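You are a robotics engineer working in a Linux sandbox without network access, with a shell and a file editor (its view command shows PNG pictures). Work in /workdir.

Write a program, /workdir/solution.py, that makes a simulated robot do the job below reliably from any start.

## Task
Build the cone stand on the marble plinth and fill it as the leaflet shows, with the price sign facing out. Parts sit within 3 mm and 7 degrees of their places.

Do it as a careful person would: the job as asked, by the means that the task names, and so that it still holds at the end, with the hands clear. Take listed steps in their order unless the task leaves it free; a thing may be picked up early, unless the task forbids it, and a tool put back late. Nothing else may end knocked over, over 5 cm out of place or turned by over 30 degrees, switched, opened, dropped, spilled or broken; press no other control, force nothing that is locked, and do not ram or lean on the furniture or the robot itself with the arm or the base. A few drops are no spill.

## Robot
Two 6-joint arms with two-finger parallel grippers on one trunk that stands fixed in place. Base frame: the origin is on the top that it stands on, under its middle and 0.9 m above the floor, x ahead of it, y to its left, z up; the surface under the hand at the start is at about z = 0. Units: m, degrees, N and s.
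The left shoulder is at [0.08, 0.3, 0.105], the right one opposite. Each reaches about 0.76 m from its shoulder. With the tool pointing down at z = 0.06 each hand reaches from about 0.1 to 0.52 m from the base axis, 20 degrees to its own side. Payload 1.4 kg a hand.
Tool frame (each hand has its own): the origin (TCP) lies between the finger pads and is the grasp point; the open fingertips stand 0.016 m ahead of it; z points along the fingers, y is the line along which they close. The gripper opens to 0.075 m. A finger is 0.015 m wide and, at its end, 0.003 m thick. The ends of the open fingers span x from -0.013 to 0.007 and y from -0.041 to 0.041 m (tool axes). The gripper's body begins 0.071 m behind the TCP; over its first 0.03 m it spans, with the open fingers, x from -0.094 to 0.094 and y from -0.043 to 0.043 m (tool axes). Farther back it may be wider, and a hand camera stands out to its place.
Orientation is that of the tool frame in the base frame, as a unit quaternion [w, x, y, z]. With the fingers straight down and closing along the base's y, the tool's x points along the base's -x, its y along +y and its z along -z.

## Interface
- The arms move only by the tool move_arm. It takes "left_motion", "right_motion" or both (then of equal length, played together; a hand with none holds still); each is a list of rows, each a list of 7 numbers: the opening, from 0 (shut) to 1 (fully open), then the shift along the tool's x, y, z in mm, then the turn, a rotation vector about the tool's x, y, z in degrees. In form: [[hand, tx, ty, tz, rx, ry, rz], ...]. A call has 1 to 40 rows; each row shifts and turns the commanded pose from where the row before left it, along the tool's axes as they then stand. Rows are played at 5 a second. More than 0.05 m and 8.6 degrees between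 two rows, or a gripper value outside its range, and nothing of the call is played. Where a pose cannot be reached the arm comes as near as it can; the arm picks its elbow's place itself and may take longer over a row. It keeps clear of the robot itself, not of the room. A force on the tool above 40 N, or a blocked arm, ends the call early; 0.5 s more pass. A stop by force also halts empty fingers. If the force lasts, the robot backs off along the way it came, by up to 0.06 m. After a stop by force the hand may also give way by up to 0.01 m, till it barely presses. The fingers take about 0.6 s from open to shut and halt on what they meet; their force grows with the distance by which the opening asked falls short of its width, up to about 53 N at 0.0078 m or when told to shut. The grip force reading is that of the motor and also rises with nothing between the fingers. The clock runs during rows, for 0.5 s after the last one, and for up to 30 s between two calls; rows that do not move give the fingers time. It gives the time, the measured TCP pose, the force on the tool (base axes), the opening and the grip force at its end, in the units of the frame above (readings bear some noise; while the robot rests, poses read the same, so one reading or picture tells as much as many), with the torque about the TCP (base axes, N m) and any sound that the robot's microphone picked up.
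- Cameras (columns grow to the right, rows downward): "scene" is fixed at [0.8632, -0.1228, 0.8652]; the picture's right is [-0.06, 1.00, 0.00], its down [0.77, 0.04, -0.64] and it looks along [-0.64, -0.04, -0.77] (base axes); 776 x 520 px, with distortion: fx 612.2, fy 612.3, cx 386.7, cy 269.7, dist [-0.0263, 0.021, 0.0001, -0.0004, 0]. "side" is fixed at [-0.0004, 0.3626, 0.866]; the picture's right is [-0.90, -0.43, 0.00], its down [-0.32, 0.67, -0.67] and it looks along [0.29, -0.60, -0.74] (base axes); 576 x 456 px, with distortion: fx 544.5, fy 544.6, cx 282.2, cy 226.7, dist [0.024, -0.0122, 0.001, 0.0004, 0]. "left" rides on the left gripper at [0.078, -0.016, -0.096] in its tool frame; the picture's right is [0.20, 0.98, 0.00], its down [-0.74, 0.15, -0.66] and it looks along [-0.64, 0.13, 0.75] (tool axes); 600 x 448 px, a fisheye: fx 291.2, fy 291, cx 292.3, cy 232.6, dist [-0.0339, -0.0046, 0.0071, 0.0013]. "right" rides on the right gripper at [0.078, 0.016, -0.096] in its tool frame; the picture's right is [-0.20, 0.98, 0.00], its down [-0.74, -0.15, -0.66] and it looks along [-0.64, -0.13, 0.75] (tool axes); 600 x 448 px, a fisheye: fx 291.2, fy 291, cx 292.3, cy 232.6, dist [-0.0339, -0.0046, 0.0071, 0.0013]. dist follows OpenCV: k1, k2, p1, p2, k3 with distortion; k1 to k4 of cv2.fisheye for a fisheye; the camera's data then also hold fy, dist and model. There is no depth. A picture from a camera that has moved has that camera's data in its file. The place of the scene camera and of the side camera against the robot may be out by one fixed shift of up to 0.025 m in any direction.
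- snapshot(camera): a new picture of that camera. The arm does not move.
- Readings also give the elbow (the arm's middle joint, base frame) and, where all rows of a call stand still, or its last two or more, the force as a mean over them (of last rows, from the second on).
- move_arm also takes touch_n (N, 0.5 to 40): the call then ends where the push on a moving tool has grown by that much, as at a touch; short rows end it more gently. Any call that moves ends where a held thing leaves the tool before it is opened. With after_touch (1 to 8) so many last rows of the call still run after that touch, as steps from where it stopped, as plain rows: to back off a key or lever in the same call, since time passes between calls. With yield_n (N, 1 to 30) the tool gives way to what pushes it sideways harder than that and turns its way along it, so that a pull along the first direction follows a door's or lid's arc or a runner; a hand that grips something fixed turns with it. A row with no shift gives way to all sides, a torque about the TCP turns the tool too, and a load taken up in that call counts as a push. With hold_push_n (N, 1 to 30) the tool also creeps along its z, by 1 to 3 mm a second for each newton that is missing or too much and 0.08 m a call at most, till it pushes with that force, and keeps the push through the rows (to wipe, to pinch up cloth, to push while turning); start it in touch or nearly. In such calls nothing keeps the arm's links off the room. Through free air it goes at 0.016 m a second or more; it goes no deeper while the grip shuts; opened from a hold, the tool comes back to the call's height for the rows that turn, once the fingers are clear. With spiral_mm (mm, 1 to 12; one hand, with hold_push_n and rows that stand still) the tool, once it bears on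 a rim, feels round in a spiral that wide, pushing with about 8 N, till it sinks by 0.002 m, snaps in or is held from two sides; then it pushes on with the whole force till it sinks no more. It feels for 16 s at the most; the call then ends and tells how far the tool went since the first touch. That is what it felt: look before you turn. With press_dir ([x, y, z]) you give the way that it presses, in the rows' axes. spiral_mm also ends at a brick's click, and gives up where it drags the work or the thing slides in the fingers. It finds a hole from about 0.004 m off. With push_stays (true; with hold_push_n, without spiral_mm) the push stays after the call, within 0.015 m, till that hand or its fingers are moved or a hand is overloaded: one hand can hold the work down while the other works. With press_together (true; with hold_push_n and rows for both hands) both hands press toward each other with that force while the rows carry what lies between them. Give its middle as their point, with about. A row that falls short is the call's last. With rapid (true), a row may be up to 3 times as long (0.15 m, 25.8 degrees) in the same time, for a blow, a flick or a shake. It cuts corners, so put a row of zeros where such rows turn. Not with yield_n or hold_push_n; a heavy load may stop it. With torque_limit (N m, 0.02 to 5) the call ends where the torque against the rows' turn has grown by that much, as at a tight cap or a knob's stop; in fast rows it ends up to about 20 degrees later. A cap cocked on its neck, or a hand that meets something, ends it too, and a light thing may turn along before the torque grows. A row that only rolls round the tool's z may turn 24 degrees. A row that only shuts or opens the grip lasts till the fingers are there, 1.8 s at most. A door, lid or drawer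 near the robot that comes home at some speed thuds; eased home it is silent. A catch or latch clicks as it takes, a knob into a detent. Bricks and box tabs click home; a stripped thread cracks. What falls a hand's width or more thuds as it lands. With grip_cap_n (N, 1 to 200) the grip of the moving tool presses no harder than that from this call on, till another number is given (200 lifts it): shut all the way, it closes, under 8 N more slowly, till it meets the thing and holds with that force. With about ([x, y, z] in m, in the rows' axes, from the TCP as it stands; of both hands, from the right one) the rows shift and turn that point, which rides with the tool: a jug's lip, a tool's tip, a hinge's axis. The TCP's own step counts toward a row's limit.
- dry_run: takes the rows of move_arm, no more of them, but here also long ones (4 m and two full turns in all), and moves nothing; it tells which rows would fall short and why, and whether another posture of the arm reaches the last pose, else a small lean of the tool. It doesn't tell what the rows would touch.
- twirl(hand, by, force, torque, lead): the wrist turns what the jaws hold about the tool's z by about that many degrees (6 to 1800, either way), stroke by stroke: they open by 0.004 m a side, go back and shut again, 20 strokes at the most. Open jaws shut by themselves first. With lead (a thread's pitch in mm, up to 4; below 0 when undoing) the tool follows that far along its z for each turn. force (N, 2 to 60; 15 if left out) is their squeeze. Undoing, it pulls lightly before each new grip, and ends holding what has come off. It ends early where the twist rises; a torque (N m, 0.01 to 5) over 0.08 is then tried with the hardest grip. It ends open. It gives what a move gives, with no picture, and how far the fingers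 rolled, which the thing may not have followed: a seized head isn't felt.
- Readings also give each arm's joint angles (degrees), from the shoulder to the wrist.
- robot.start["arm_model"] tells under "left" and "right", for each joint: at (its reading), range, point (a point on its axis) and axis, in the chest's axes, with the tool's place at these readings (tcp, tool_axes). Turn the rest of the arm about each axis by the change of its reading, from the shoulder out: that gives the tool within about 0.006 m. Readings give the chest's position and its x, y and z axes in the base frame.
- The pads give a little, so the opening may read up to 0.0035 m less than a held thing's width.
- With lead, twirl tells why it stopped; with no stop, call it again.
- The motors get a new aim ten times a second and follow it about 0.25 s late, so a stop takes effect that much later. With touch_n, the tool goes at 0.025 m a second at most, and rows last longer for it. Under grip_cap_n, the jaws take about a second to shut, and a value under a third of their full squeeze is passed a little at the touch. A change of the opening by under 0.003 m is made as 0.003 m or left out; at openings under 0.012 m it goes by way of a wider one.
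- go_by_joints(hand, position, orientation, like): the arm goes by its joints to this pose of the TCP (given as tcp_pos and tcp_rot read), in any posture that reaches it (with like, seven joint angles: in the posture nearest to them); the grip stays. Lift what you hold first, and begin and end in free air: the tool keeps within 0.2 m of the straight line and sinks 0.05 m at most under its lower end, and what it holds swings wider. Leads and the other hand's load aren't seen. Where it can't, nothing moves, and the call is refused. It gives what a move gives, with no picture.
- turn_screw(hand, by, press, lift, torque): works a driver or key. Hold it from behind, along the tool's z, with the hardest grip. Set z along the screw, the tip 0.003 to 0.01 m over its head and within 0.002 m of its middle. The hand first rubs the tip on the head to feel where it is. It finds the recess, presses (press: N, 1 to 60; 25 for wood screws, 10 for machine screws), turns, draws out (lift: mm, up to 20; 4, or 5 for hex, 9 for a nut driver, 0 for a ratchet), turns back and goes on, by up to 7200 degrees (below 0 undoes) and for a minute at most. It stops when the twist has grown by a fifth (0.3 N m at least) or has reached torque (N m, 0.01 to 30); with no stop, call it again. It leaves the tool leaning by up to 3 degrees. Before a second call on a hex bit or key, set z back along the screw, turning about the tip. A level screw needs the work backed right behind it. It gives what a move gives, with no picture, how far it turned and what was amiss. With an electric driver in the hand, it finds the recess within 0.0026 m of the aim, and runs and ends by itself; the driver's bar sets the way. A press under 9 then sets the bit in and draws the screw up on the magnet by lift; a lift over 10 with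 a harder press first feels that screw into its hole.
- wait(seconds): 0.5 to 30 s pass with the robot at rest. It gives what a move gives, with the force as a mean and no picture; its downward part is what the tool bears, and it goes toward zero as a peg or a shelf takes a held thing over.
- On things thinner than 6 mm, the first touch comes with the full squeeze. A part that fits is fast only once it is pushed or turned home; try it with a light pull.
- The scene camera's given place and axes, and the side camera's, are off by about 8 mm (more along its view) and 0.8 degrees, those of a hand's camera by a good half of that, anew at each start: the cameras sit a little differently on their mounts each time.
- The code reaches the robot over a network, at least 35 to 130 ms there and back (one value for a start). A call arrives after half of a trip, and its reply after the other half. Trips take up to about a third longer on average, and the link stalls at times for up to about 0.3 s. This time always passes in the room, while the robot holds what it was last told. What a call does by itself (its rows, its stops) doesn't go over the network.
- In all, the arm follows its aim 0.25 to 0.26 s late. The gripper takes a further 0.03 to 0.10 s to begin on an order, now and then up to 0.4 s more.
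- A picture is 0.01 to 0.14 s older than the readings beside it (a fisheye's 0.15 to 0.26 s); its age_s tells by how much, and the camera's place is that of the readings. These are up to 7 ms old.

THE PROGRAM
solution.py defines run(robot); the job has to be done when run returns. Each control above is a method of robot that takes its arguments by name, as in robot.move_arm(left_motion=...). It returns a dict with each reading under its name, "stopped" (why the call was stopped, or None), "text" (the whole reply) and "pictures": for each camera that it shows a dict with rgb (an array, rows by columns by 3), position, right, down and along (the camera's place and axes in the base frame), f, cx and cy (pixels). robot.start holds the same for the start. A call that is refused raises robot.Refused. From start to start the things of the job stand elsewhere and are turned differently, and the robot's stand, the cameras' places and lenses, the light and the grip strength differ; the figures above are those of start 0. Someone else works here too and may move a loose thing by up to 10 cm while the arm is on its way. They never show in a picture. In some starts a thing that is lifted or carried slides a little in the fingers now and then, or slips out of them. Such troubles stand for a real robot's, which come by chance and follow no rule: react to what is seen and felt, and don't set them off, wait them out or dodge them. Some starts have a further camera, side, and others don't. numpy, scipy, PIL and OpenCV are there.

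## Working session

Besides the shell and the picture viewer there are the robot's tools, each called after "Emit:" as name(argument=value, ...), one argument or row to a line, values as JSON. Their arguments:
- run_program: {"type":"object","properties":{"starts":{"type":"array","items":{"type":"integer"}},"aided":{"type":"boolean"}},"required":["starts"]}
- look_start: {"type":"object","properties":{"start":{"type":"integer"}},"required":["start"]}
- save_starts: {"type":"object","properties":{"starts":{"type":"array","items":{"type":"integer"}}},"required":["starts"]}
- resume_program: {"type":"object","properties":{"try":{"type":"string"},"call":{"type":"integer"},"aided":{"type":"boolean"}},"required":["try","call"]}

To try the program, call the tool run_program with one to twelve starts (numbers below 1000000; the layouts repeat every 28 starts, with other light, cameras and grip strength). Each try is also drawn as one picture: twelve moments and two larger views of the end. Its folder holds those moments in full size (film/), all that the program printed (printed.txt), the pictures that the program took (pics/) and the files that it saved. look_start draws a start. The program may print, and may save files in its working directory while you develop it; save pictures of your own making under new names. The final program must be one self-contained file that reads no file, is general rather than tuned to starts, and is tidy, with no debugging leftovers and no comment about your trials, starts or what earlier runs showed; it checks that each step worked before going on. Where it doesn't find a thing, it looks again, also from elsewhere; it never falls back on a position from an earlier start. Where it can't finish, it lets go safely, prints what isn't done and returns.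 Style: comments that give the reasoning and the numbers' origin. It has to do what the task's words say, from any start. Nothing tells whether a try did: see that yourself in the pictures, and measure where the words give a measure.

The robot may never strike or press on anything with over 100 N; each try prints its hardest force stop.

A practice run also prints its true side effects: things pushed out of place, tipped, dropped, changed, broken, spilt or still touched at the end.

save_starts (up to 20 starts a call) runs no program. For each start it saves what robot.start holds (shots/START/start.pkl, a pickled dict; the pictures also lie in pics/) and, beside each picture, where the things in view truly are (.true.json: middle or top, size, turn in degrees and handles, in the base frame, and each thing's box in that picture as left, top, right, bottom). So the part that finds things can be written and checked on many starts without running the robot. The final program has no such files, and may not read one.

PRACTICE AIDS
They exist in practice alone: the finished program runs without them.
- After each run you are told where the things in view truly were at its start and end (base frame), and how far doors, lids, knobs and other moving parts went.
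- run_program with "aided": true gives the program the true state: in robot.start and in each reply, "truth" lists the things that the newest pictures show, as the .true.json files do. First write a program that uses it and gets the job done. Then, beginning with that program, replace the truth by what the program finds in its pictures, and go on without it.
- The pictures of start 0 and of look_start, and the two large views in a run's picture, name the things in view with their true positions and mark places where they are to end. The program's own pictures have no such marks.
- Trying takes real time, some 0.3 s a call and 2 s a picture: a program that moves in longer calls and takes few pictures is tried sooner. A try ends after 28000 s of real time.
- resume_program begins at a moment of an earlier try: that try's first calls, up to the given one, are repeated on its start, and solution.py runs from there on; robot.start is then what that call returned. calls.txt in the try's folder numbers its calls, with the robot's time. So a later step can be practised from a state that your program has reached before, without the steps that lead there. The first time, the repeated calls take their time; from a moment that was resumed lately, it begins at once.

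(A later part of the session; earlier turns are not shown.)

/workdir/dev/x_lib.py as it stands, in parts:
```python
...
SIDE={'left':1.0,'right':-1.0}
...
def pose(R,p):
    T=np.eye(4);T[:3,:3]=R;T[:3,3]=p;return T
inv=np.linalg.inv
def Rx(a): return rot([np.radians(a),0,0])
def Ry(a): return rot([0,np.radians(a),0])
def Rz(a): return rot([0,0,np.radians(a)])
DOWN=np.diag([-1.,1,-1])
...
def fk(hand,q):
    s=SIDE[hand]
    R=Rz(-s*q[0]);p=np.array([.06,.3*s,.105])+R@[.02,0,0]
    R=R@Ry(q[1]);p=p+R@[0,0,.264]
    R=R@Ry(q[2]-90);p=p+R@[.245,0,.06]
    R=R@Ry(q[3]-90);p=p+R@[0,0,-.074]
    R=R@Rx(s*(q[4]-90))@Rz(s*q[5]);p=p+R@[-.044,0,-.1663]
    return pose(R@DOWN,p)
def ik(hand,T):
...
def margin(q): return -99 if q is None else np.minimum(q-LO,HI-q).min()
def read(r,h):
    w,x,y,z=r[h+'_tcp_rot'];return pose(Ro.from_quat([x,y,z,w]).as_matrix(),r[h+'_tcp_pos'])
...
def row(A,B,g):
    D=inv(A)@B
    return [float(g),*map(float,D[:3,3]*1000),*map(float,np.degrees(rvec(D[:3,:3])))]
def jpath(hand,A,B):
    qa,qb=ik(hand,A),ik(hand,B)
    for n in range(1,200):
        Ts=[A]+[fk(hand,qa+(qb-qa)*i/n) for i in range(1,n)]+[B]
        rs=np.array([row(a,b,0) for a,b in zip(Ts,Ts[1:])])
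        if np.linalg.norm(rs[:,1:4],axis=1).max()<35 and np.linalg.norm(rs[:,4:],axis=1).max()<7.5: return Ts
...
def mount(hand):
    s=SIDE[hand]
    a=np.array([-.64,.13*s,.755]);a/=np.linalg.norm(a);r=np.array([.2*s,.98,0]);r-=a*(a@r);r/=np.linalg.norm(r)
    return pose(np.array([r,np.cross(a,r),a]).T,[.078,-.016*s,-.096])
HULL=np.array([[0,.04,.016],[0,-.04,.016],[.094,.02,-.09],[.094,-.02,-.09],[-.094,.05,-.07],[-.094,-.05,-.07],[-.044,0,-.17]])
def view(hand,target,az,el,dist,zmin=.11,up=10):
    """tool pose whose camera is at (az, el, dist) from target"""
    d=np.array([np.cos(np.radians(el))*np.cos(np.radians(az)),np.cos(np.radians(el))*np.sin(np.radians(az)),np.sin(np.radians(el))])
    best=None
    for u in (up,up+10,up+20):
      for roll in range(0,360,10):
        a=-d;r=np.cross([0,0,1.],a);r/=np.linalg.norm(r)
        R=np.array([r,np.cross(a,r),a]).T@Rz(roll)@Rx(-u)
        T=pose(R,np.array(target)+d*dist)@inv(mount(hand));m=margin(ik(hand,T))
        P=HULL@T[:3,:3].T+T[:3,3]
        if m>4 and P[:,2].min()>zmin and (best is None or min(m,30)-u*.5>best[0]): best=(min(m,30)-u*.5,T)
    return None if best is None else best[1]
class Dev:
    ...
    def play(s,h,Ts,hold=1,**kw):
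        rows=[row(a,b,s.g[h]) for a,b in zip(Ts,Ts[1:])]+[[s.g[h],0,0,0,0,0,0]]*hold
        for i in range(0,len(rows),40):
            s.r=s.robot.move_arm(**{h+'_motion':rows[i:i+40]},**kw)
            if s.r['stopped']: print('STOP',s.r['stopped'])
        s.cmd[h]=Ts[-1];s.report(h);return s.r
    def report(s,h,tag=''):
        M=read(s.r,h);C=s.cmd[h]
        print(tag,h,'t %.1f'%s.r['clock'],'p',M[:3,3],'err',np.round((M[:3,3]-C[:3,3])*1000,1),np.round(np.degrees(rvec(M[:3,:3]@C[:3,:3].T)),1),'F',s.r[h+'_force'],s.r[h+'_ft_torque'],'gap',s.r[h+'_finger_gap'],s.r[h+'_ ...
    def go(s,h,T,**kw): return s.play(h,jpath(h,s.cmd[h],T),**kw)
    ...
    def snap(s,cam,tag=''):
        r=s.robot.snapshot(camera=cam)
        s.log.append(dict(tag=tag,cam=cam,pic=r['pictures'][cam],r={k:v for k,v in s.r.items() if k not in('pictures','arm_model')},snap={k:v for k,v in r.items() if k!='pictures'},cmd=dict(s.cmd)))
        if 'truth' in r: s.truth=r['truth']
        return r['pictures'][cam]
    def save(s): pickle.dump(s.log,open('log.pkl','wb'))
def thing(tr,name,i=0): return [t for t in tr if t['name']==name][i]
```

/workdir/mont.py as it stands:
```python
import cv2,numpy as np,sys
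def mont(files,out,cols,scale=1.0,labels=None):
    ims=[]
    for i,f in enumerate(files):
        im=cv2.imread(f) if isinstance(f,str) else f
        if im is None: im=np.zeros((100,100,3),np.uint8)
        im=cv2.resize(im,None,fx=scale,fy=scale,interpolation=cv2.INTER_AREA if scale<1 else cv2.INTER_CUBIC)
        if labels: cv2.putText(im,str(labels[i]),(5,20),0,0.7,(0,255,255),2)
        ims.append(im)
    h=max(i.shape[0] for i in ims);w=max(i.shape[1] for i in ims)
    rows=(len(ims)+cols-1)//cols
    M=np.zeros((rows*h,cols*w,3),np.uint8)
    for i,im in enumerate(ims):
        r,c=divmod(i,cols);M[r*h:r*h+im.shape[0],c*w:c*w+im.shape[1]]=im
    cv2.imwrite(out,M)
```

```bash
cd /workdir; ls runs/004_start0 runs/004_start0/pics; cut -c1-260 runs/004_start0/printed.txt | head -80; cut -c1-200 runs/004_start0/calls.txt | head -40
```

```text
runs/004_start0:
calls.txt
film
film.png
log.pkl
pics
printed.txt
solution.py

runs/004_start0/pics:
000_left.json
000_left.png
000_right.json
000_right.png
000_scene.json
000_scene.png
000_side.json
000_side.png
005_right.json
005_right.png
010_right.json
010_right.png
015_right.json
015_right.png
019_right.json
019_right.png
025_right.json
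025_right.png
030_right.json
030_right.png
035_right.json
035_right.png
040_right.json
040_right.png
045_right.json
045_right.png
049_right.json
049_right.png
052_left.json
052_left.png
055_left.json
055_left.png
057_left.json
057_left.png
060_left.json
060_left.png
062_left.json
062_left.png
064_left.json
064_left.png
067_left.json
067_left.png
068_right.json
068_right.png
070_left.json
070_left.png
071_right.json
071_right.png
072_scene.json
072_scene.png
[{'name': 'marble plinth', 'centre': [0.265, -0.119, 0.011], 'size': [0.27, 0.116, 0.022], 'yaw': -13.0, 'tilt': 0, 'foot_top_z': [0.0, 0.022]}, {'name': 'pink upright', 'centre': [0.203, -0.527, 0.054], 'size': [0.056, 0.006, 0.088], 'yaw': -2.0, 'tilt': 0, '
1.3478562831878662 ['stopped', 'text', 'clock', 'left_tcp_pos', 'left_tcp_rot', 'left_force', 'left_mean force', 'left_ft_torque', 'left_finger_gap', 'left_grip_force', 'left_joint angles', 'left_elbow', 'right_tcp_pos', 'right_tcp_rot', 'right_force', 'right_
left_tcp_pos: [0.3978, 0.2962, 0.1052]
left_tcp_rot: [-0.005, 0.001, 1.0, -0.002]
left_force: [0.3, 0.6, -0.1]
left_mean force: [0.02, -0.11, -0.08]
left_ft_torque: [-0.03, -0.02, 0.0]
left_finger_gap: 0.075
left_grip_force: 0.1
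left_joint angles: [0.5, 25.2, 0.0, 78.3, 77.1, 89.7, 0.4]
left_elbow: [0.1919, 0.2991, 0.344]
right_tcp_pos: [0.1886, -0.6283, 0.1211]
right_tcp_rot: [-0.003, 0.001, 1.0, -0.007]
right_force: [0.9, 0.4, 0.7]
right_mean force: [-0.03, 0.06, -0.27]
right_ft_torque: [0.01, 0.03, -0.01]
right_finger_gap: 0.075
right_grip_force: 0.0
right_joint angles: [-62.0, 21.3, 0.0, 80.1, 78.0, 90.6, -61.9]
right_elbow: [0.1149, -0.4021, 0.351]
right joints allow a turn about the tool's z of: [190.0, -50.0]
chest position: [-0.0, -0.0001, 0.105]
chest axes: [[1.0, 0.0, 0.0], [0.0, 1.0, 0.0], [0.0, 0.0, 1.0]]
 right t 1.6 p [ 0.1886 -0.6283  0.1211] err [0.1 0.  0. ] [0. 0. 0.] F [-0.4, -0.4, 0.3] [0.0, 0.03, -0.04] gap 0.075 0.0
 right t 2.4 p [ 0.1886 -0.6283  0.1211] err [0.1 0.  0. ] [0. 0. 0.] F [0.9, 0.3, 0.3] [0.0, 0.0, 0.01] gap 0.075 0.0
 right t 3.2 p [ 0.1886 -0.6283  0.1211] err [0.1 0.  0. ] [0. 0. 0.] F [0.1, 0.3, 0.8] [0.0, -0.01, 0.01] gap 0.075 0.0
1.9510579109191895 ['stopped', 'text', 'taken', 'truth', 'pictures'] taken
 right t 4.4 p [ 0.1884 -0.627   0.1609] err [-0.1  1.3  0.9] [-0.2 -0.1 -0.1] F [-0.5, 1.5, -1.4] [-0.04, -0.04, -0.04] gap 0.075 0.2
 right t 8.1 p [ 0.2037 -0.5107  0.1784] err [0.9 1.  0.3] [ 0.3 -0.1  0.2] F [-2.0, -0.8, -2.0] [0.0, -0.04, 0.04] gap 0.075 0.0
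 right t 9.2 p [ 0.2037 -0.5111  0.1384] err [0.9 0.6 0.3] [ 0.4 -0.1  0.1] F [0.4, -0.4, 1.6] [0.02, 0.02, 0.02] gap 0.075 0.0
 right t 10.5 p [ 0.2026 -0.5107  0.1771] err [-0.2  1.  -1. ] [ 0.2 -0.3 -0.1] F [-0.8, 0.7, -1.0] [0.0, -0.03, 0.0] gap 0.075 0.0
no view U 70 45 0.15
 right t 12.3 p [ 0.203  -0.5261  0.1744] err [0.2 0.8 1.8] [-0.   0.2 -0.2] F [1.0, -0.7, 0.7] [0.0, 0.04, -0.03] gap 0.075 0.0
 right t 13.5 p [ 0.2021 -0.5253  0.1337] err [-0.7  1.6  1.1] [-0.   0.2 -0.1] F [0.7, -1.3, 1.2] [0.03, 0.03, 0.0] gap 0.075 0.1
 right t 14.8 p [ 0.2028 -0.5254  0.1713] err [ 0.   1.5 -1.3] [-0.4 -0.1  0. ] F [-0.9, -0.6, -2.2] [-0.07, -0.04, 0.02] gap 0.075 0.0
no view U 180 60 0.14
 right t 16.8 p [ 0.3667 -0.5282  0.1766] err [-3.6 -0.4  1. ] [ 0.  -0.3 -0.5] F [-1.8, 0.1, -1.2] [-0.02, 0.03, 0.0] gap 0.075 0.0
 right t 18.0 p [ 0.3684 -0.5277  0.137 ] err [-1.9  0.1  1.4] [-0.  -0.1 -0.3] F [1.3, -1.7, 1.5] [0.02, 0.03, 0.0] gap 0.075 0.0
 right t 19.3 p [ 0.3683 -0.5271  0.1759] err [-2.   0.7  0.3] [-0.1 -0.2 -0.2] F [0.4, -0.7, -0.9] [-0.02, 0.01, -0.02] gap 0.075 0.1
no view G 180 55 0.17
 right t 23.9 p [ 0.2593 -0.4175  0.1403] err [ 0.8 -0.4 -0.7] [-0.7  0.2  0.4] F [0.5, -0.6, 0.0] [-0.08, 0.01, 0.01] gap 0.075 0.0
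 right t 25.1 p [ 0.2582 -0.4167  0.1026] err [-0.3  0.4  1.6] [-0.7  0.2  0.3] F [-1.0, 1.1, 0.4] [0.01, 0.03, 0.01] gap 0.075 0.1
 right t 26.4 p [ 0.2581 -0.4148  0.1391] err [-0.4  2.3 -1.9] [0.  0.5 0.1] F [-0.1, -0.6, -1.5] [-0.04, 0.05, -0.01] gap 0.075 0.1
 right t 30.4 p [ 0.1906 -0.3593  0.0809] err [-53.2  23.5 -71. ] [ 45.4 -24.4 -97.5] F [-0.9, 0.2, -0.5] [0.02, -0.02, 0.01] gap 0.075 0.1
 right t 31.6 p [ 0.2167 -0.3564  0.0542] err [-27.1  26.4 -57.7] [ 45.6 -24.7 -97. ] F [-0.6, 0.3, 1.2] [0.02, 0.0, 0.05] gap 0.075 0.1
 right t 32.7 p [ 0.2057 -0.3589  0.0657] err [-38.1  23.9 -86.2] [ 45.9 -25.6 -97. ] F [2.2, 0.3, -0.9] [-0.07, 0.17, -0.12] gap 0.075 0.1
no view S 170 75 0.15
no view S 170 70 0.15
 right t 37.0 p [ 0.365  -0.3874  0.1688] err [ 109.6 -238.8   13.2] [  7.6 -29.1 -76.4] F [1.8, 0.2, 0.4] [-0.04, 0.01, -0.02] gap 0.075 0.0
 right t 38.1 p [ 0.3809 -0.3969  0.1367] err [ 125.5 -248.3   21.1] [  7.9 -29.5 -76.3] F [-0.4, -0.8, 0.4] [0.04, 0.01, 0.01] gap 0.075 0.3
 right t 39.4 p [ 0.3651 -0.3882  0.1657] err [ 109.7 -239.6   10.1] [  8.1 -29.2 -76.7] F [1.3, -0.4, -0.3] [-0.05, -0.03, 0.0] gap 0.075 0.0
 right t 41.2 p [ 0.3525 -0.3804  0.1514] err [ 112.4 -215.6    5.7] [  8.3 -29.6 -76.7] F [-0.7, 0.6, 0.8] [0.04, 0.03, -0.06] gap 0.075 0.0
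 right t 42.4 p [ 0.3695 -0.3882  0.1167] err [ 129.4 -223.4   11. ] [  8.4 -29.8 -76.4] F [1.3, -1.7, 0.2] [-0.04, -0.05, 0.05] gap 0.075 0.0
 right t 43.7 p [ 0.352  -0.3786  0.1475] err [ 111.9 -213.8    1.8] [  8.4 -29.2 -76.8] F [1.0, 0.0, -0.5] [-0.04, -0.05, 0.0] gap 0.075 0.1
no view P 240 80 0.15
no view P 220 70 0.15
 right t 49.5 p [ 0.3183 -0.3808  0.151 ] err [  81.7 -184.7   -9.4] [  8.7 -29.3 -76.6] F [0.9, -0.9, 0.4] [0.03, 0.01, 0.03] gap 0.075 0.1
 right t 50.7 p [ 0.3339 -0.3877  0.1176] err [  97.3 -191.6   -2.8] [  8.3 -29.7 -76.5] F [-1.2, -0.8, -0.2] [0.02, 0.01, 0.03] gap 0.075 0.0
 right t 52.0 p [ 0.3174 -0.3826  0.1466] err [  80.8 -186.5  -13.8] [  7.9 -29.3 -76.6] F [-1.8, -0.2, -3.0] [0.01, -0.08, 0.02] gap 0.075 0.0
 right t 56.6 p [ 0.3769 -0.3895  0.1355] err [ 126.9 -239.5   15.5] [  7.9 -29.9 -76.1] F [-1.3, 0.4, -0.9] [-0.06, 0.02, 0.02] gap 0.075 0.1
 left t 57.9 p [0.4125 0.2958 0.1479] err [ 14.7  -0.7 -12.1] [-0.1 -3.7 -0.1] F [-2.8, 0.0, -2.1] [-0.03, -0.27, 0.02] gap 0.075 0.0
no view Y 130 80 0.18
 left t 60.5 p [0.3276 0.0373 0.1118] err [-0.1 -1.2 -7.6] [0.2 0.3 0.3] F [1.5, -1.5, 0.8] [0.01, -0.03, 0.06] gap 0.075 0.1
no view Gr 160 70 0.18
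 left t 63.0 p [0.4559 0.0991 0.1063] err [-1.1 -1.7 -7.7] [-0.1 -0.4 -0.4] F [1.6, -0.8, 0.3] [-0.01, 0.0, -0.05] gap 0.075 0.0
 left t 66.5 p [0.3735 0.2066 0.1673] err [-0.7  0.3 -9.5] [ 0.4  0.3 -0.5] F [1.7, 0.2, 0.2] [0.06, -0.01, 0.01] gap 0.075 0.1
 left t 72.9 p [ 0.2721 -0.0355  0.2395] err [ -1.5   1.6 -10.8] [-0.2  0.1  0.2] F [-0.7, 3.5, -2.7] [0.05, 0.02, 0.04] gap 0.075 0.0
 left t 74.7 p [ 0.2378 -0.0355  0.22  ] err [ -0.8   0.3 -10.8] [ 0.3  0.1 -0.1] F [1.1, -0.4, 1.2] [0.01, 0.04, -0.01] gap 0.075 0.0
 left t 77.6 p [ 0.3013 -0.0488  0.2571] err [-2.3  0.8 -9. ] [-0.1 -0.2  0.2] F [-0.7, 1.3, -1.7] [-0.01, -0.05, 0.01] gap 0.075 0.0
 right t 81.1 p [ 0.3768 -0.3901  0.1344] err [ 126.8 -240.1   14.4] [  8.3 -29.4 -77.2] F [0.1, -0.4, 0.1] [0.06, -0.02, 0.03] gap 0.075 0.1
 right t 82.9 p [ 0.3776 -0.3902  0.1352] err [ 127.6 -240.2   15.2] [  8.3 -29.5 -76.7] F [-1.1, -0.1, -1.6] [0.03, -0.03, -0.03] gap 0.0 37.6
1 0.8 s move_arm
2 1.6 s move_arm
3 2.4 s move_arm
4 3.2 s move_arm
5 3.2 s snapshot
6 4.4 s move_arm
7 8.1 s move_arm
8 9.2 s move_arm
9 9.3 s snapshot
10 10.5 s move_arm
11 12.3 s move_arm
12 13.5 s move_arm
13 13.6 s snapshot
14 14.8 s move_arm
15 16.8 s move_arm
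16 18.0 s move_arm
17 18.1 s snapshot
18 19.3 s move_arm
19 23.9 s move_arm
20 25.1 s move_arm
21 25.2 s snapshot
22 26.4 s move_arm
23 30.4 s move_arm
24 31.6 s move_arm
25 31.7 s snapshot
26 32.7 s move_arm
27 37.0 s move_arm
28 38.1 s move_arm
29 38.2 s snapshot
30 39.4 s move_arm
31 41.2 s move_arm
32 42.4 s move_arm
33 42.5 s snapshot
34 43.7 s move_arm
35 49.5 s move_arm
36 50.7 s move_arm
37 50.8 s snapshot
38 52.0 s move_arm
39 56.6 s move_arm
40 56.7 s snapshot
```

View /workdir/runs/004_start0/film.png

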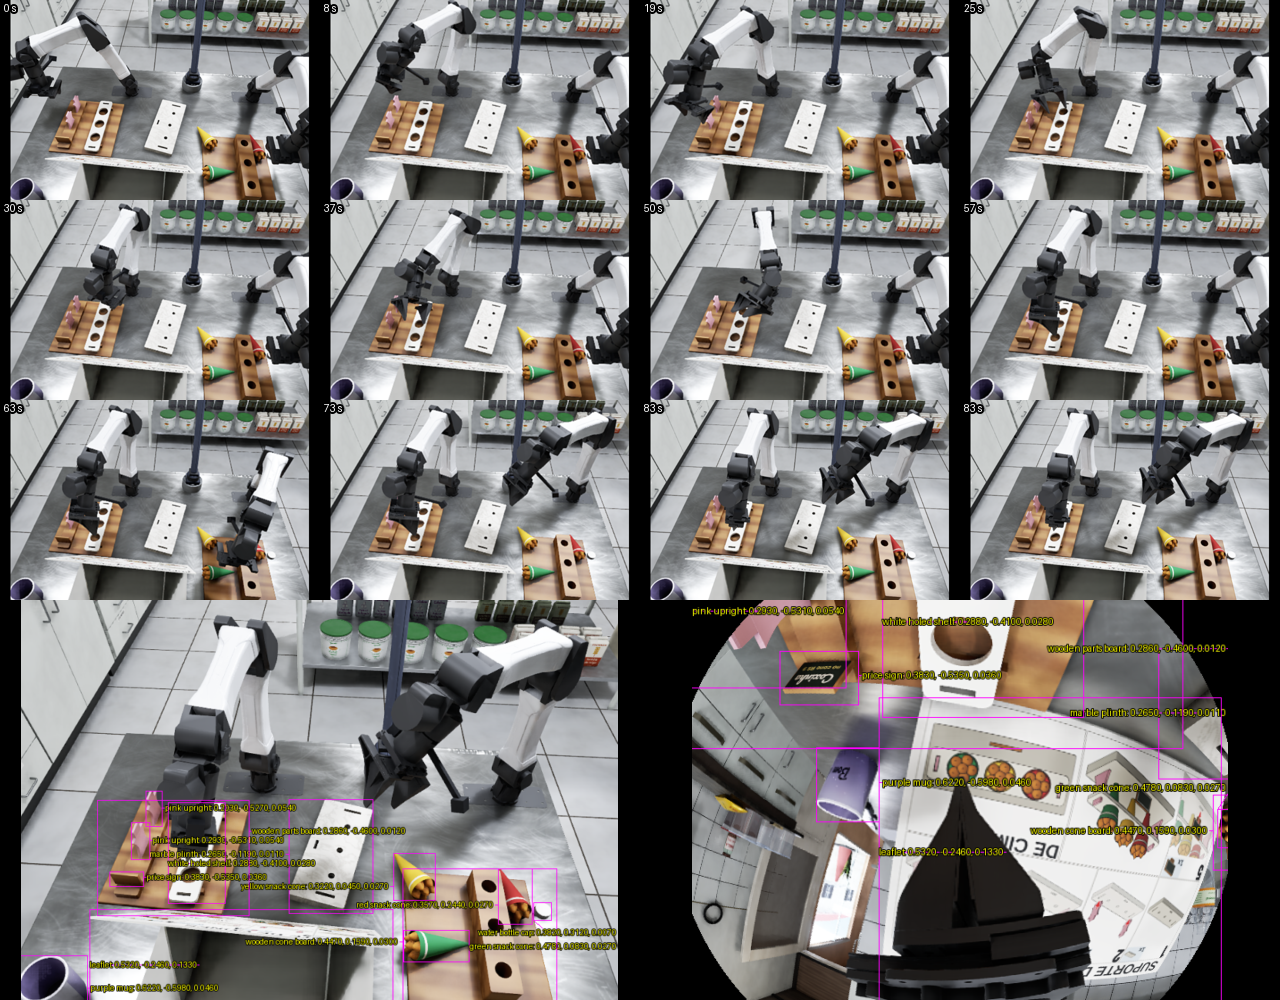

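```bash
cd /workdir; python3 - <<'E'
import pickle
from mont import *
L=pickle.load(open('runs/004_start0/log.pkl','rb'))
for e in L[3:6]:
    print(e['tag'],[k for k in e['r']]); print(e['r']['text'][-700:]); print()
mont([e['pic']['rgb'][...,::-1].copy() for e in L[:9]],'v/m0.png',3,1)
mont([e['pic']['rgb'][...,::-1].copy() for e in L[9:18]],'v/m1.png',3,1)
E
```

```text
S ['stopped', 'text', 'clock', 'left_tcp_pos', 'left_tcp_rot', 'left_force', 'left_ft_torque', 'left_finger_gap', 'left_grip_force', 'left_joint angles', 'left_elbow', 'right_tcp_pos', 'right_tcp_rot', 'right_force', 'right_ft_torque', 'right_finger_gap', 'right_grip_force', 'right_joint angles', 'right_elbow', "right joints allow a turn about the tool's z of", 'chest position', 'chest axes', 'truth']
[-0.005, 0.001, 1.0, -0.003]
left_force: [-0.8, 1.1, 0.2]
left_ft_torque: [-0.02, 0.04, -0.01]
left_finger_gap: 0.075
left_grip_force: 0.2
left_joint angles: [0.5, 25.2, 0.0, 78.3, 77.1, 89.7, 0.4]
left_elbow: [0.1919, 0.2991, 0.344]
right_tcp_pos: [0.2582, -0.4167, 0.1026]
right_tcp_rot: [0.004, 0.876, 0.352, 0.33]
right_force: [-1.0, 1.1, 0.4]
right_ft_torque: [0.01, 0.03, 0.01]
right_finger_gap: 0.075
right_grip_force: 0.1
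right_joint angles: [-66.6, -14.0, 0.0, 136.2, 56.1, 51.6, 70.2]
right_elbow: [0.0428, -0.2599, 0.3611]
right joints allow a turn about the tool's z of: [40.0, -210.0]
chest position: [-0.0, -0.0001, 0.105]
chest axes: [[1.0, 0.0, 0.0], [0.0, 1.0, 0.0], [0.0, 0.0, 1.0]]

S ['stopped', 'text', 'clock', 'left_tcp_pos', 'left_tcp_rot', 'left_force', 'left_ft_torque', 'left_finger_gap', 'left_grip_force', 'left_joint angles', 'left_elbow', 'right_tcp_pos', 'right_tcp_rot', 'right_force', 'right_ft_torque', 'right_finger_gap', 'right_grip_force', 'right_joint angles', 'right_elbow', "right joints allow a turn about the tool's z of", 'chest position', 'chest axes', 'truth']
ot: [-0.005, 0.001, 1.0, -0.003]
left_force: [0.3, 0.3, 0.5]
left_ft_torque: [-0.02, -0.02, 0.03]
left_finger_gap: 0.075
left_grip_force: 0.1
left_joint angles: [0.5, 25.2, 0.0, 78.3, 77.1, 89.7, 0.4]
left_elbow: [0.1919, 0.2991, 0.344]
right_tcp_pos: [0.2167, -0.3564, 0.0542]
right_tcp_rot: [0.044, 0.19, 0.981, -0.026]
right_force: [-0.6, 0.3, 1.2]
right_ft_torque: [0.02, 0.0, 0.05]
right_finger_gap: 0.075
right_grip_force: 0.1
right_joint angles: [-18.3, -17.1, 0.0, 134.5, 57.1, 92.4, 3.4]
right_elbow: [0.0049, -0.2821, 0.3569]
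right joints allow a turn about the tool's z of: [120.0, 0.0]
chest position: [-0.0, -0.0001, 0.105]
chest axes: [[1.0, 0.0, 0.0], [0.0, 1.0, 0.0], [0.0, 0.0, 1.0]]

P ['stopped', 'text', 'clock', 'left_tcp_pos', 'left_tcp_rot', 'left_force', 'left_ft_torque', 'left_finger_gap', 'left_grip_force', 'left_joint angles', 'left_elbow', 'right_tcp_pos', 'right_tcp_rot', 'right_force', 'right_ft_torque', 'right_finger_gap', 'right_grip_force', 'right_joint angles', 'right_elbow', "right joints allow a turn about the tool's z of", 'chest position', 'chest axes', 'truth']
0.005, 0.001, 1.0, -0.003]
left_force: [1.0, 0.5, 0.3]
left_ft_torque: [-0.01, -0.02, 0.01]
left_finger_gap: 0.075
left_grip_force: 0.0
left_joint angles: [0.5, 25.2, 0.0, 78.3, 77.1, 89.7, 0.4]
left_elbow: [0.1919, 0.2991, 0.344]
right_tcp_pos: [0.3809, -0.3969, 0.1367]
right_tcp_rot: [0.198, 0.801, 0.305, 0.475]
right_force: [-0.4, -0.8, 0.4]
right_ft_torque: [0.04, 0.01, 0.01]
right_finger_gap: 0.075
right_grip_force: 0.3
right_joint angles: [-37.7, -23.1, 0.0, 155.4, -9.0, 58.8, 117.7]
right_elbow: [-0.0059, -0.2491, 0.3481]
right joints allow a turn about the tool's z of: [0.0, -240.0]
chest position: [-0.0, -0.0001, 0.105]
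chest axes: [[1.0, 0.0, 0.0], [0.0, 1.0, 0.0], [0.0, 0.0, 1.0]]
```

View /workdir/v/m0.png

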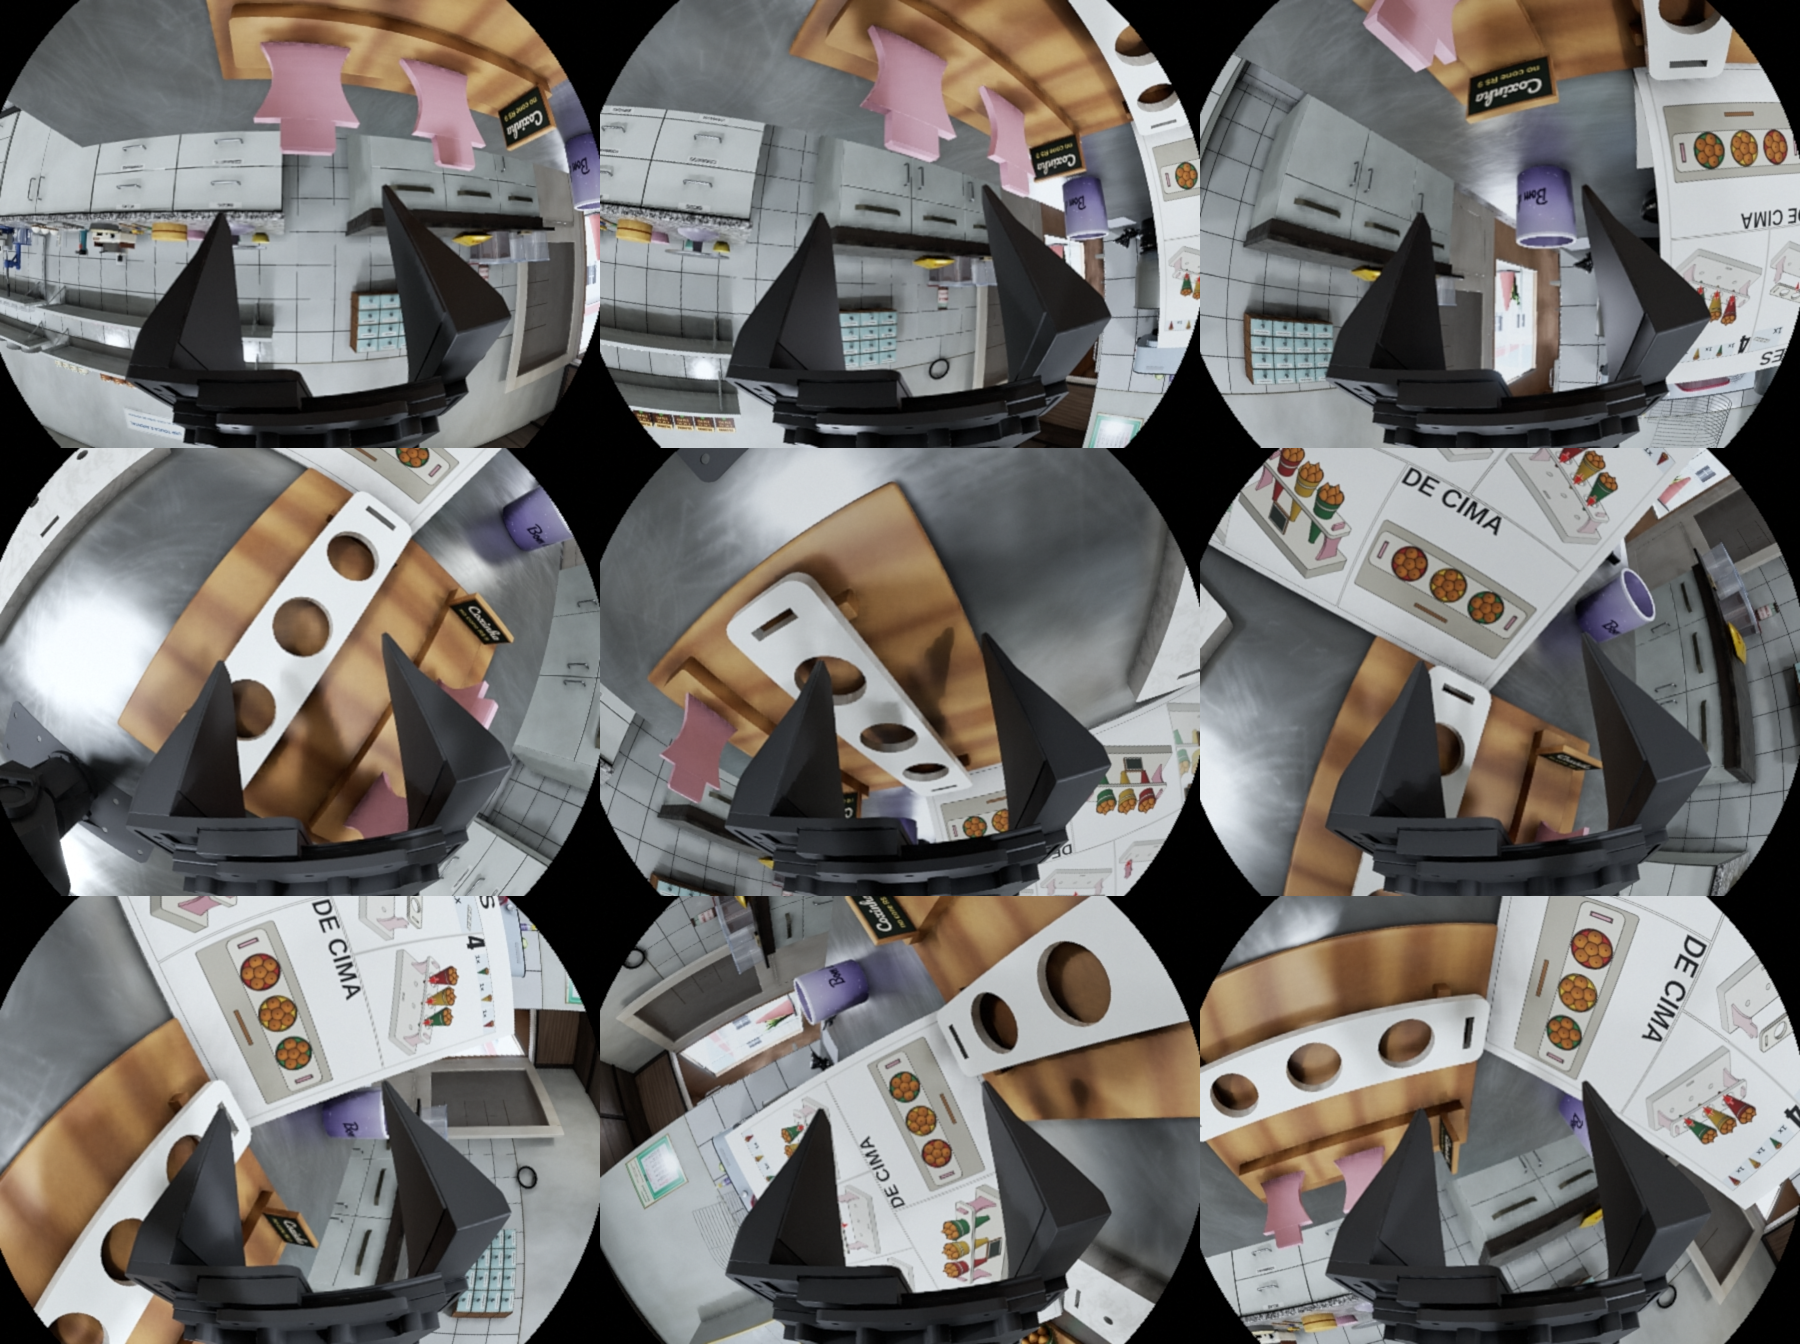

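View /workdir/v/m1.png

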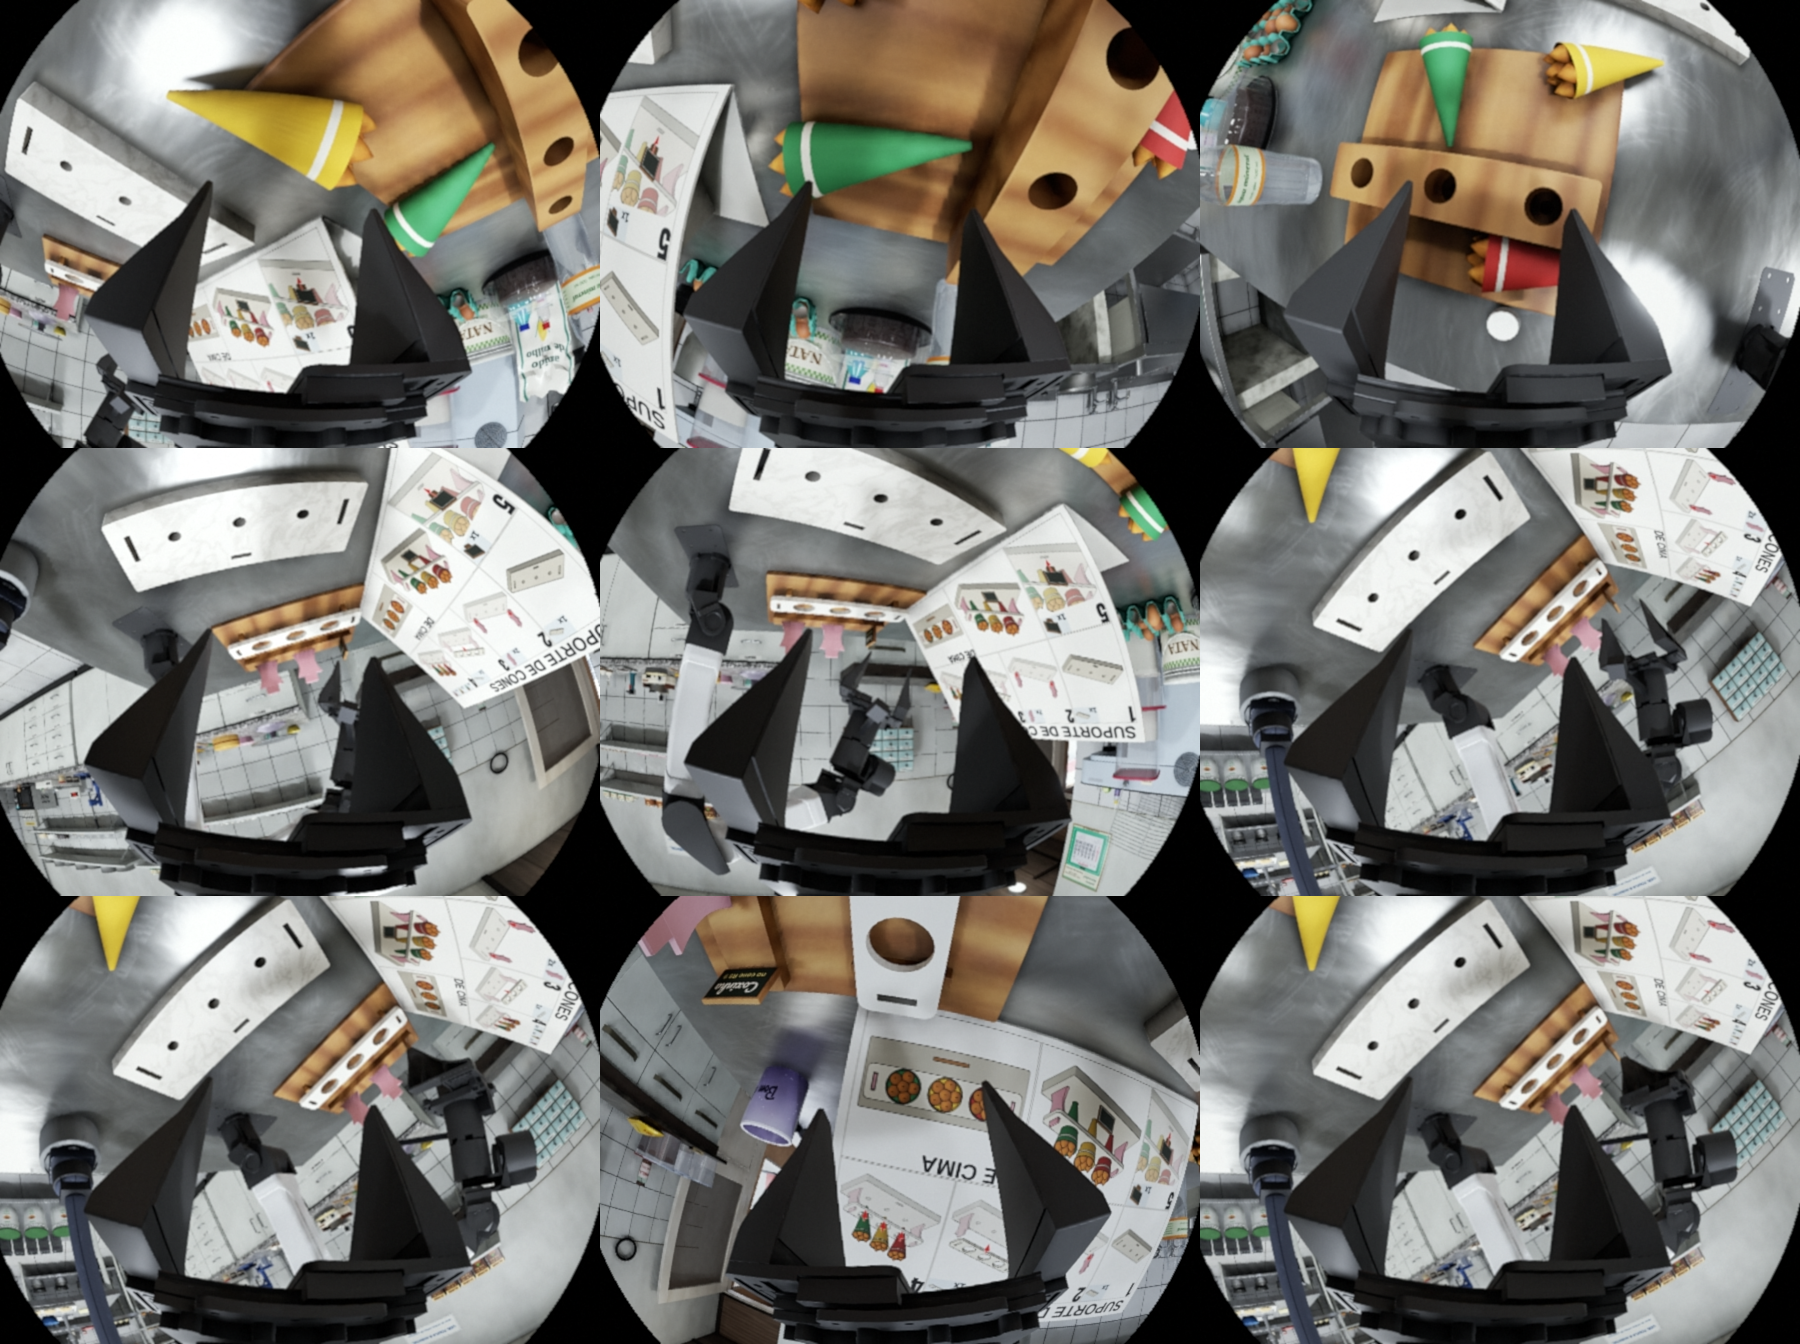

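```bash
cd /workdir/dev && python3 - <<'E'
s=open('x_lib.py').read()
s=s.replace('''        rows=[row(a,b,s.g[h]) for a,b in zip(Ts,Ts[1:])]+[[s.g[h],0,0,0,0,0,0]]*hold
''','''        rows=[row(a,b,s.g[h]) for a,b in zip(Ts,Ts[1:])]+[[s.g[h],0,0,0,0,0,0]]*hold
''').replace('''            if s.r['stopped']: print('STOP',s.r['stopped'])
        s.cmd[h]=Ts[-1];s.report(h);return s.r''','''            if s.r['stopped']: print('STOP',s.r['stopped'])
            ex=[l for l in s.r['text'].split('\\n') if not l.startswith(('left_','right_','chest','clock','right joints','left joints'))]
            if ex: print('   TEXT',ex)
        s.cmd[h]=Ts[-1];s.report(h);s.cmd[h]=read(s.r,h);return s.r''')
s=s.replace('''def view(hand,target,az,el,dist,zmin=.11,up=10):''','''def selfgap(hand,T):
    q=ik(hand,T)
    if q is None: return -1
    s=SIDE[hand];R=Rz(-s*q[0]);p=np.array([.06,.3*s,.105])+R@[.02,0,0];e=p+R@Ry(q[1])@[0,0,.264]
    A=np.vstack([np.linspace(p,e,12),np.linspace(p,[.06,.3*s,0],4)])
    P=HULL@T[:3,:3].T+T[:3,3]
    return np.linalg.norm(A[:,None]-P[None],axis=2).min()
def view(hand,target,az,el,dist,zmin=.11,up=10):''')
s=s.replace("if m>4 and P[:,2].min()>zmin and","if m>4 and selfgap(hand,T)>.085 and P[:,2].min()>zmin and")
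open('x_lib.py','w').write(s)
E
cat > x2.py <<'E'
def ok(h,T,zmin=.11):
    P=HULL@T[:3,:3].T+T[:3,3]
    return margin(ik(h,T))>3 and selfgap(h,T)>.08 and P[:,2].min()>zmin and (P[:,0]-.6*P[:,2]).max()<.40 and P[:,0].min()>.08
def run(robot):
    D=Dev(robot);tr=robot.start['truth'];rng=np.random.default_rng(1)
    P=np.array(thing(tr,'marble plinth')['centre'])+[0,0,.011]
    print(robot.dry_run(right_motion=[[1,0,0,-300,0,0,0]])['text'])
    print(robot.dry_run(right_motion=[[1,0,0,-10,0,0,0]]))
    print(robot.dry_run(left_motion=[[1,0,0,30,0,0,0],[1,100,0,0,0,0,0],[1,100,0,0,0,0,0]])['text'])
    try:
        for h in SIDE:
            q=ik(h,D.cmd[h]);q[3]-=25;D.go(h,fk(h,q))
        park={h:fk(h,[-30*1 ,-10,110,40,90,0]) for h in SIDE}
        for h in SIDE: D.go(h,park[h])
        D.snap('scene','park');D.snap('side','park')
        for h in ('right','left'):
            n=0
            for it in range(4000):
                if n>=22: break
                az=rng.uniform(0,360);el=rng.uniform(35,88);d=rng.uniform(.13,.3)
                dv=np.array([np.cos(np.radians(el))*np.cos(np.radians(az)),np.cos(np.radians(el))*np.sin(np.radians(az)),np.sin(np.radians(el))])
                a=-dv;r=np.cross([0,0,1.],a);r/=np.linalg.norm(r)
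                R=np.array([r,np.cross(a,r),a]).T@Rz(rng.uniform(0,360))@Rx(-rng.uniform(8,25))
                T=pose(R,P+dv*d)@inv(mount(h))
                if not ok(h,T,.07): continue
                if not all(ok(h,X,.06) for X in jpath(h,D.cmd[h],T)): continue
                D.go(h,T);D.snap(h,'P');n+=1
            D.go(h,park[h])
        G=pose(DOWN,[.24,-.10,.07])
        for yaw,g in [(50,1),(0,1),(100,1),(140,1),(140,0),(50,0)]:
            D.g['right']=g
            T=pose(Rz(yaw)@DOWN,[.24,-.08,.07]);D.go('right',T);D.snap('right','G')
            for az,el in [(95,12),(60,25)]:
                V=view('left',[.24,-.08,.11],az,el,.27,zmin=.1,up=15)
                if V is None: print('no view');continue
                D.go('left',V);D.snap('left','G')
    finally: D.save()
E
cat x_lib.py x2.py > ../solution.py
```

```text
(no output)
```

Emit:
run_program(
  starts=[18],
  aided=true,
)

```text
start 18: the program ran to its end; ended at 191 s after 135 calls; force stops 0; side effects: none; picture: runs/005_start18/film.png
truly, at the start (base frame, m): marble plinth middle [0.183, -0.022, 0.011], turned -87.0 degrees; pink upright middle [0.22, -0.536, 0.054], turned 5.0 degrees; pink upright middle [0.309, -0.528, 0.054], turned 5.0 degrees; white holed shelf middle [0.288, -0.409, 0.028], turned 5.0 degrees; price sign middle [0.399, -0.519, 0.036], turned -85.0 degrees; red snack cone middle [0.423, 0.286, 0.027], turned -38.0 degrees; yellow snack cone middle [0.502, 0.269, 0.027], turned 102.0 degrees; green snack cone middle [0.517, 0.112, 0.027], turned -69.0 degrees; water bottle cap middle [0.382, 0.312, 0.007], turned -90.0 degrees; wooden cone board middle [0.438, 0.159, 0.03], turned -92.0 degrees; wooden parts board middle [0.293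, -0.459, 0.012], turned -85.0 degrees; water bottle middle [0.678, 0.204, 0.106], turned -98.0 degrees
truly, at the end (base frame, m): marble plinth middle [0.183, -0.022, 0.011], turned -87.0 degrees; pink upright middle [0.22, -0.536, 0.054], turned 5.0 degrees; pink upright middle [0.309, -0.528, 0.054], turned 5.0 degrees; white holed shelf middle [0.288, -0.409, 0.028], turned 5.0 degrees; price sign middle [0.399, -0.519, 0.036], turned -85.0 degrees; red snack cone middle [0.423, 0.286, 0.027], turned -38.0 degrees; yellow snack cone middle [0.502, 0.269, 0.027], turned 102.0 degrees; green snack cone middle [0.517, 0.112, 0.027], turned -69.0 degrees; wooden cone board middle [0.438, 0.159, 0.03], turned -92.0 degrees; leaflet middle [0.507, -0.213, 0.133], turned -85.0 degrees; water bottle cap middle [0.382, 0.312, 0.007], turned -90.0 degrees; wooden parts board middle [0.293, -0.459, 0.012], turned -85.0 degrees; water bottle middle [0.678, 0.204, 0.106], turned -98.0 degrees
[-0.03, 0.03, 0.02] gap 0.075 0.0
 left t 164.8 p [0.229  0.0584 0.1704] err [ 1.  -0.5  0.3] [ 0.1  0.  -0.3] F [-0.1, -0.3, -2.2] [0.02, -0.04, 0.03] gap 0.075 0.0
 left t 167.1 p [0.2901 0.0335 0.1977] err [-2.7  1.9 -0.6] [0.3 0.3 0.6] F [-0.1, 0.1, 0.6] [0.06, -0.05, 0.03] gap 0.0749 0.1
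   TEXT ['right hand out of reach, approached as far as the arm can: row 1 (row 1: the arm would meet the other arm; short by 0.002 m and 5.0 degrees)']
 right t 168.1 p [ 0.239  -0.0805  0.0681] err [-1.  -0.5 -1.9] [ -0.7  -0.2 -97.5] F [0.4, 1.2, 0.3] [-0.04, 0.01, -0.02] gap 0.075 0.1
 left t 170.4 p [0.2311 0.0565 0.1708] err [ 3.1 -2.4  0.7] [-0.3  0.1 -0.6] F [2.0, -0.3, 1.5] [0.07, 0.0, 0.01] gap 0.075 0.1
 left t 172.8 p [0.2909 0.0337 0.1975] err [-1.9  2.1 -0.8] [ 0.  -0.4  0.1] F [-2.2, 0.4, -1.9] [0.02, -0.01, 0.04] gap 0.075 0.0
   TEXT ['right hand out of reach, approached as far as the arm can: row 1 (row 1: the arm would meet the other arm; short by 0.004 m and 5.0 degrees)']
 right t 173.7 p [ 0.2384 -0.0816  0.0679] err [-1.6 -1.6 -2.1] [  -0.7   -0.7 -135.9] F [-0.5, -0.8, -0.8] [0.03, -0.01, -0.03] gap 0.075 0.1
 left t 176.2 p [0.2298 0.0571 0.1703] err [ 1.8 -1.8  0.2] [-0.2  0.2 -0. ] F [0.7, -0.5, 1.0] [0.01, 0.02, -0.05] gap 0.075 0.0
 left t 178.5 p [0.2907 0.0335 0.1979] err [-2.1  1.9 -0.4] [0.1 0.1 1. ] F [-1.4, 0.6, -0.3] [-0.01, -0.04, 0.03] gap 0.075 0.0
   TEXT ['right hand out of reach, approached as far as the arm can: row 1 (row 1: the arm would meet the other arm; short by 0.004 m and 6.0 degrees)']
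 right t 180.0 p [ 0.2385 -0.0815  0.0682] err [-1.5 -1.5 -1.8] [  -0.5   -0.6 -135.2] F [0.2, -0.1, -0.8] [0.04, -0.03, -0.05] gap 0.0 41.3
 left t 182.3 p [0.2291 0.0573 0.1713] err [ 1.1 -1.6  1.2] [-0.1  0.4 -0.4] F [1.2, -0.8, 1.3] [0.05, 0.05, -0.03] gap 0.075 0.1
 left t 184.7 p [0.2909 0.0343 0.1966] err [-1.9  2.7 -1.7] [ 0.  -0.6  0.3] F [-3.0, 1.1, -0.9] [0.01, 0.0, 0.0] gap 0.075 0.1
   TEXT ['right hand out of reach, approached as far as the arm can: row 1 (row 1: the arm would meet the other arm; short by 0.001 m and 6.0 degrees)']
 right t 185.7 p [ 0.2384 -0.0814  0.0683] err [-1.6 -1.4 -1.7] [ -0.6  -0.  -45.2] F [0.6, -0.4, 0.1] [-0.01, 0.0, -0.06] gap 0.0 41.7
 left t 188.0 p [0.2295 0.0573 0.1724] err [ 1.5 -1.6  2.3] [-0.3  0.3 -0.3] F [2.3, 0.4, -0.9] [-0.04, -0.03, -0.05] gap 0.075 0.0
 left t 190.4 p [0.2905 0.0341 0.1962] err [-2.3  2.5 -2.1] [0.5 0.3 1.2] F [-2.4, 0.8, -1.3] [0.01, -0.03, -0.02] gap 0.075 0.0
```

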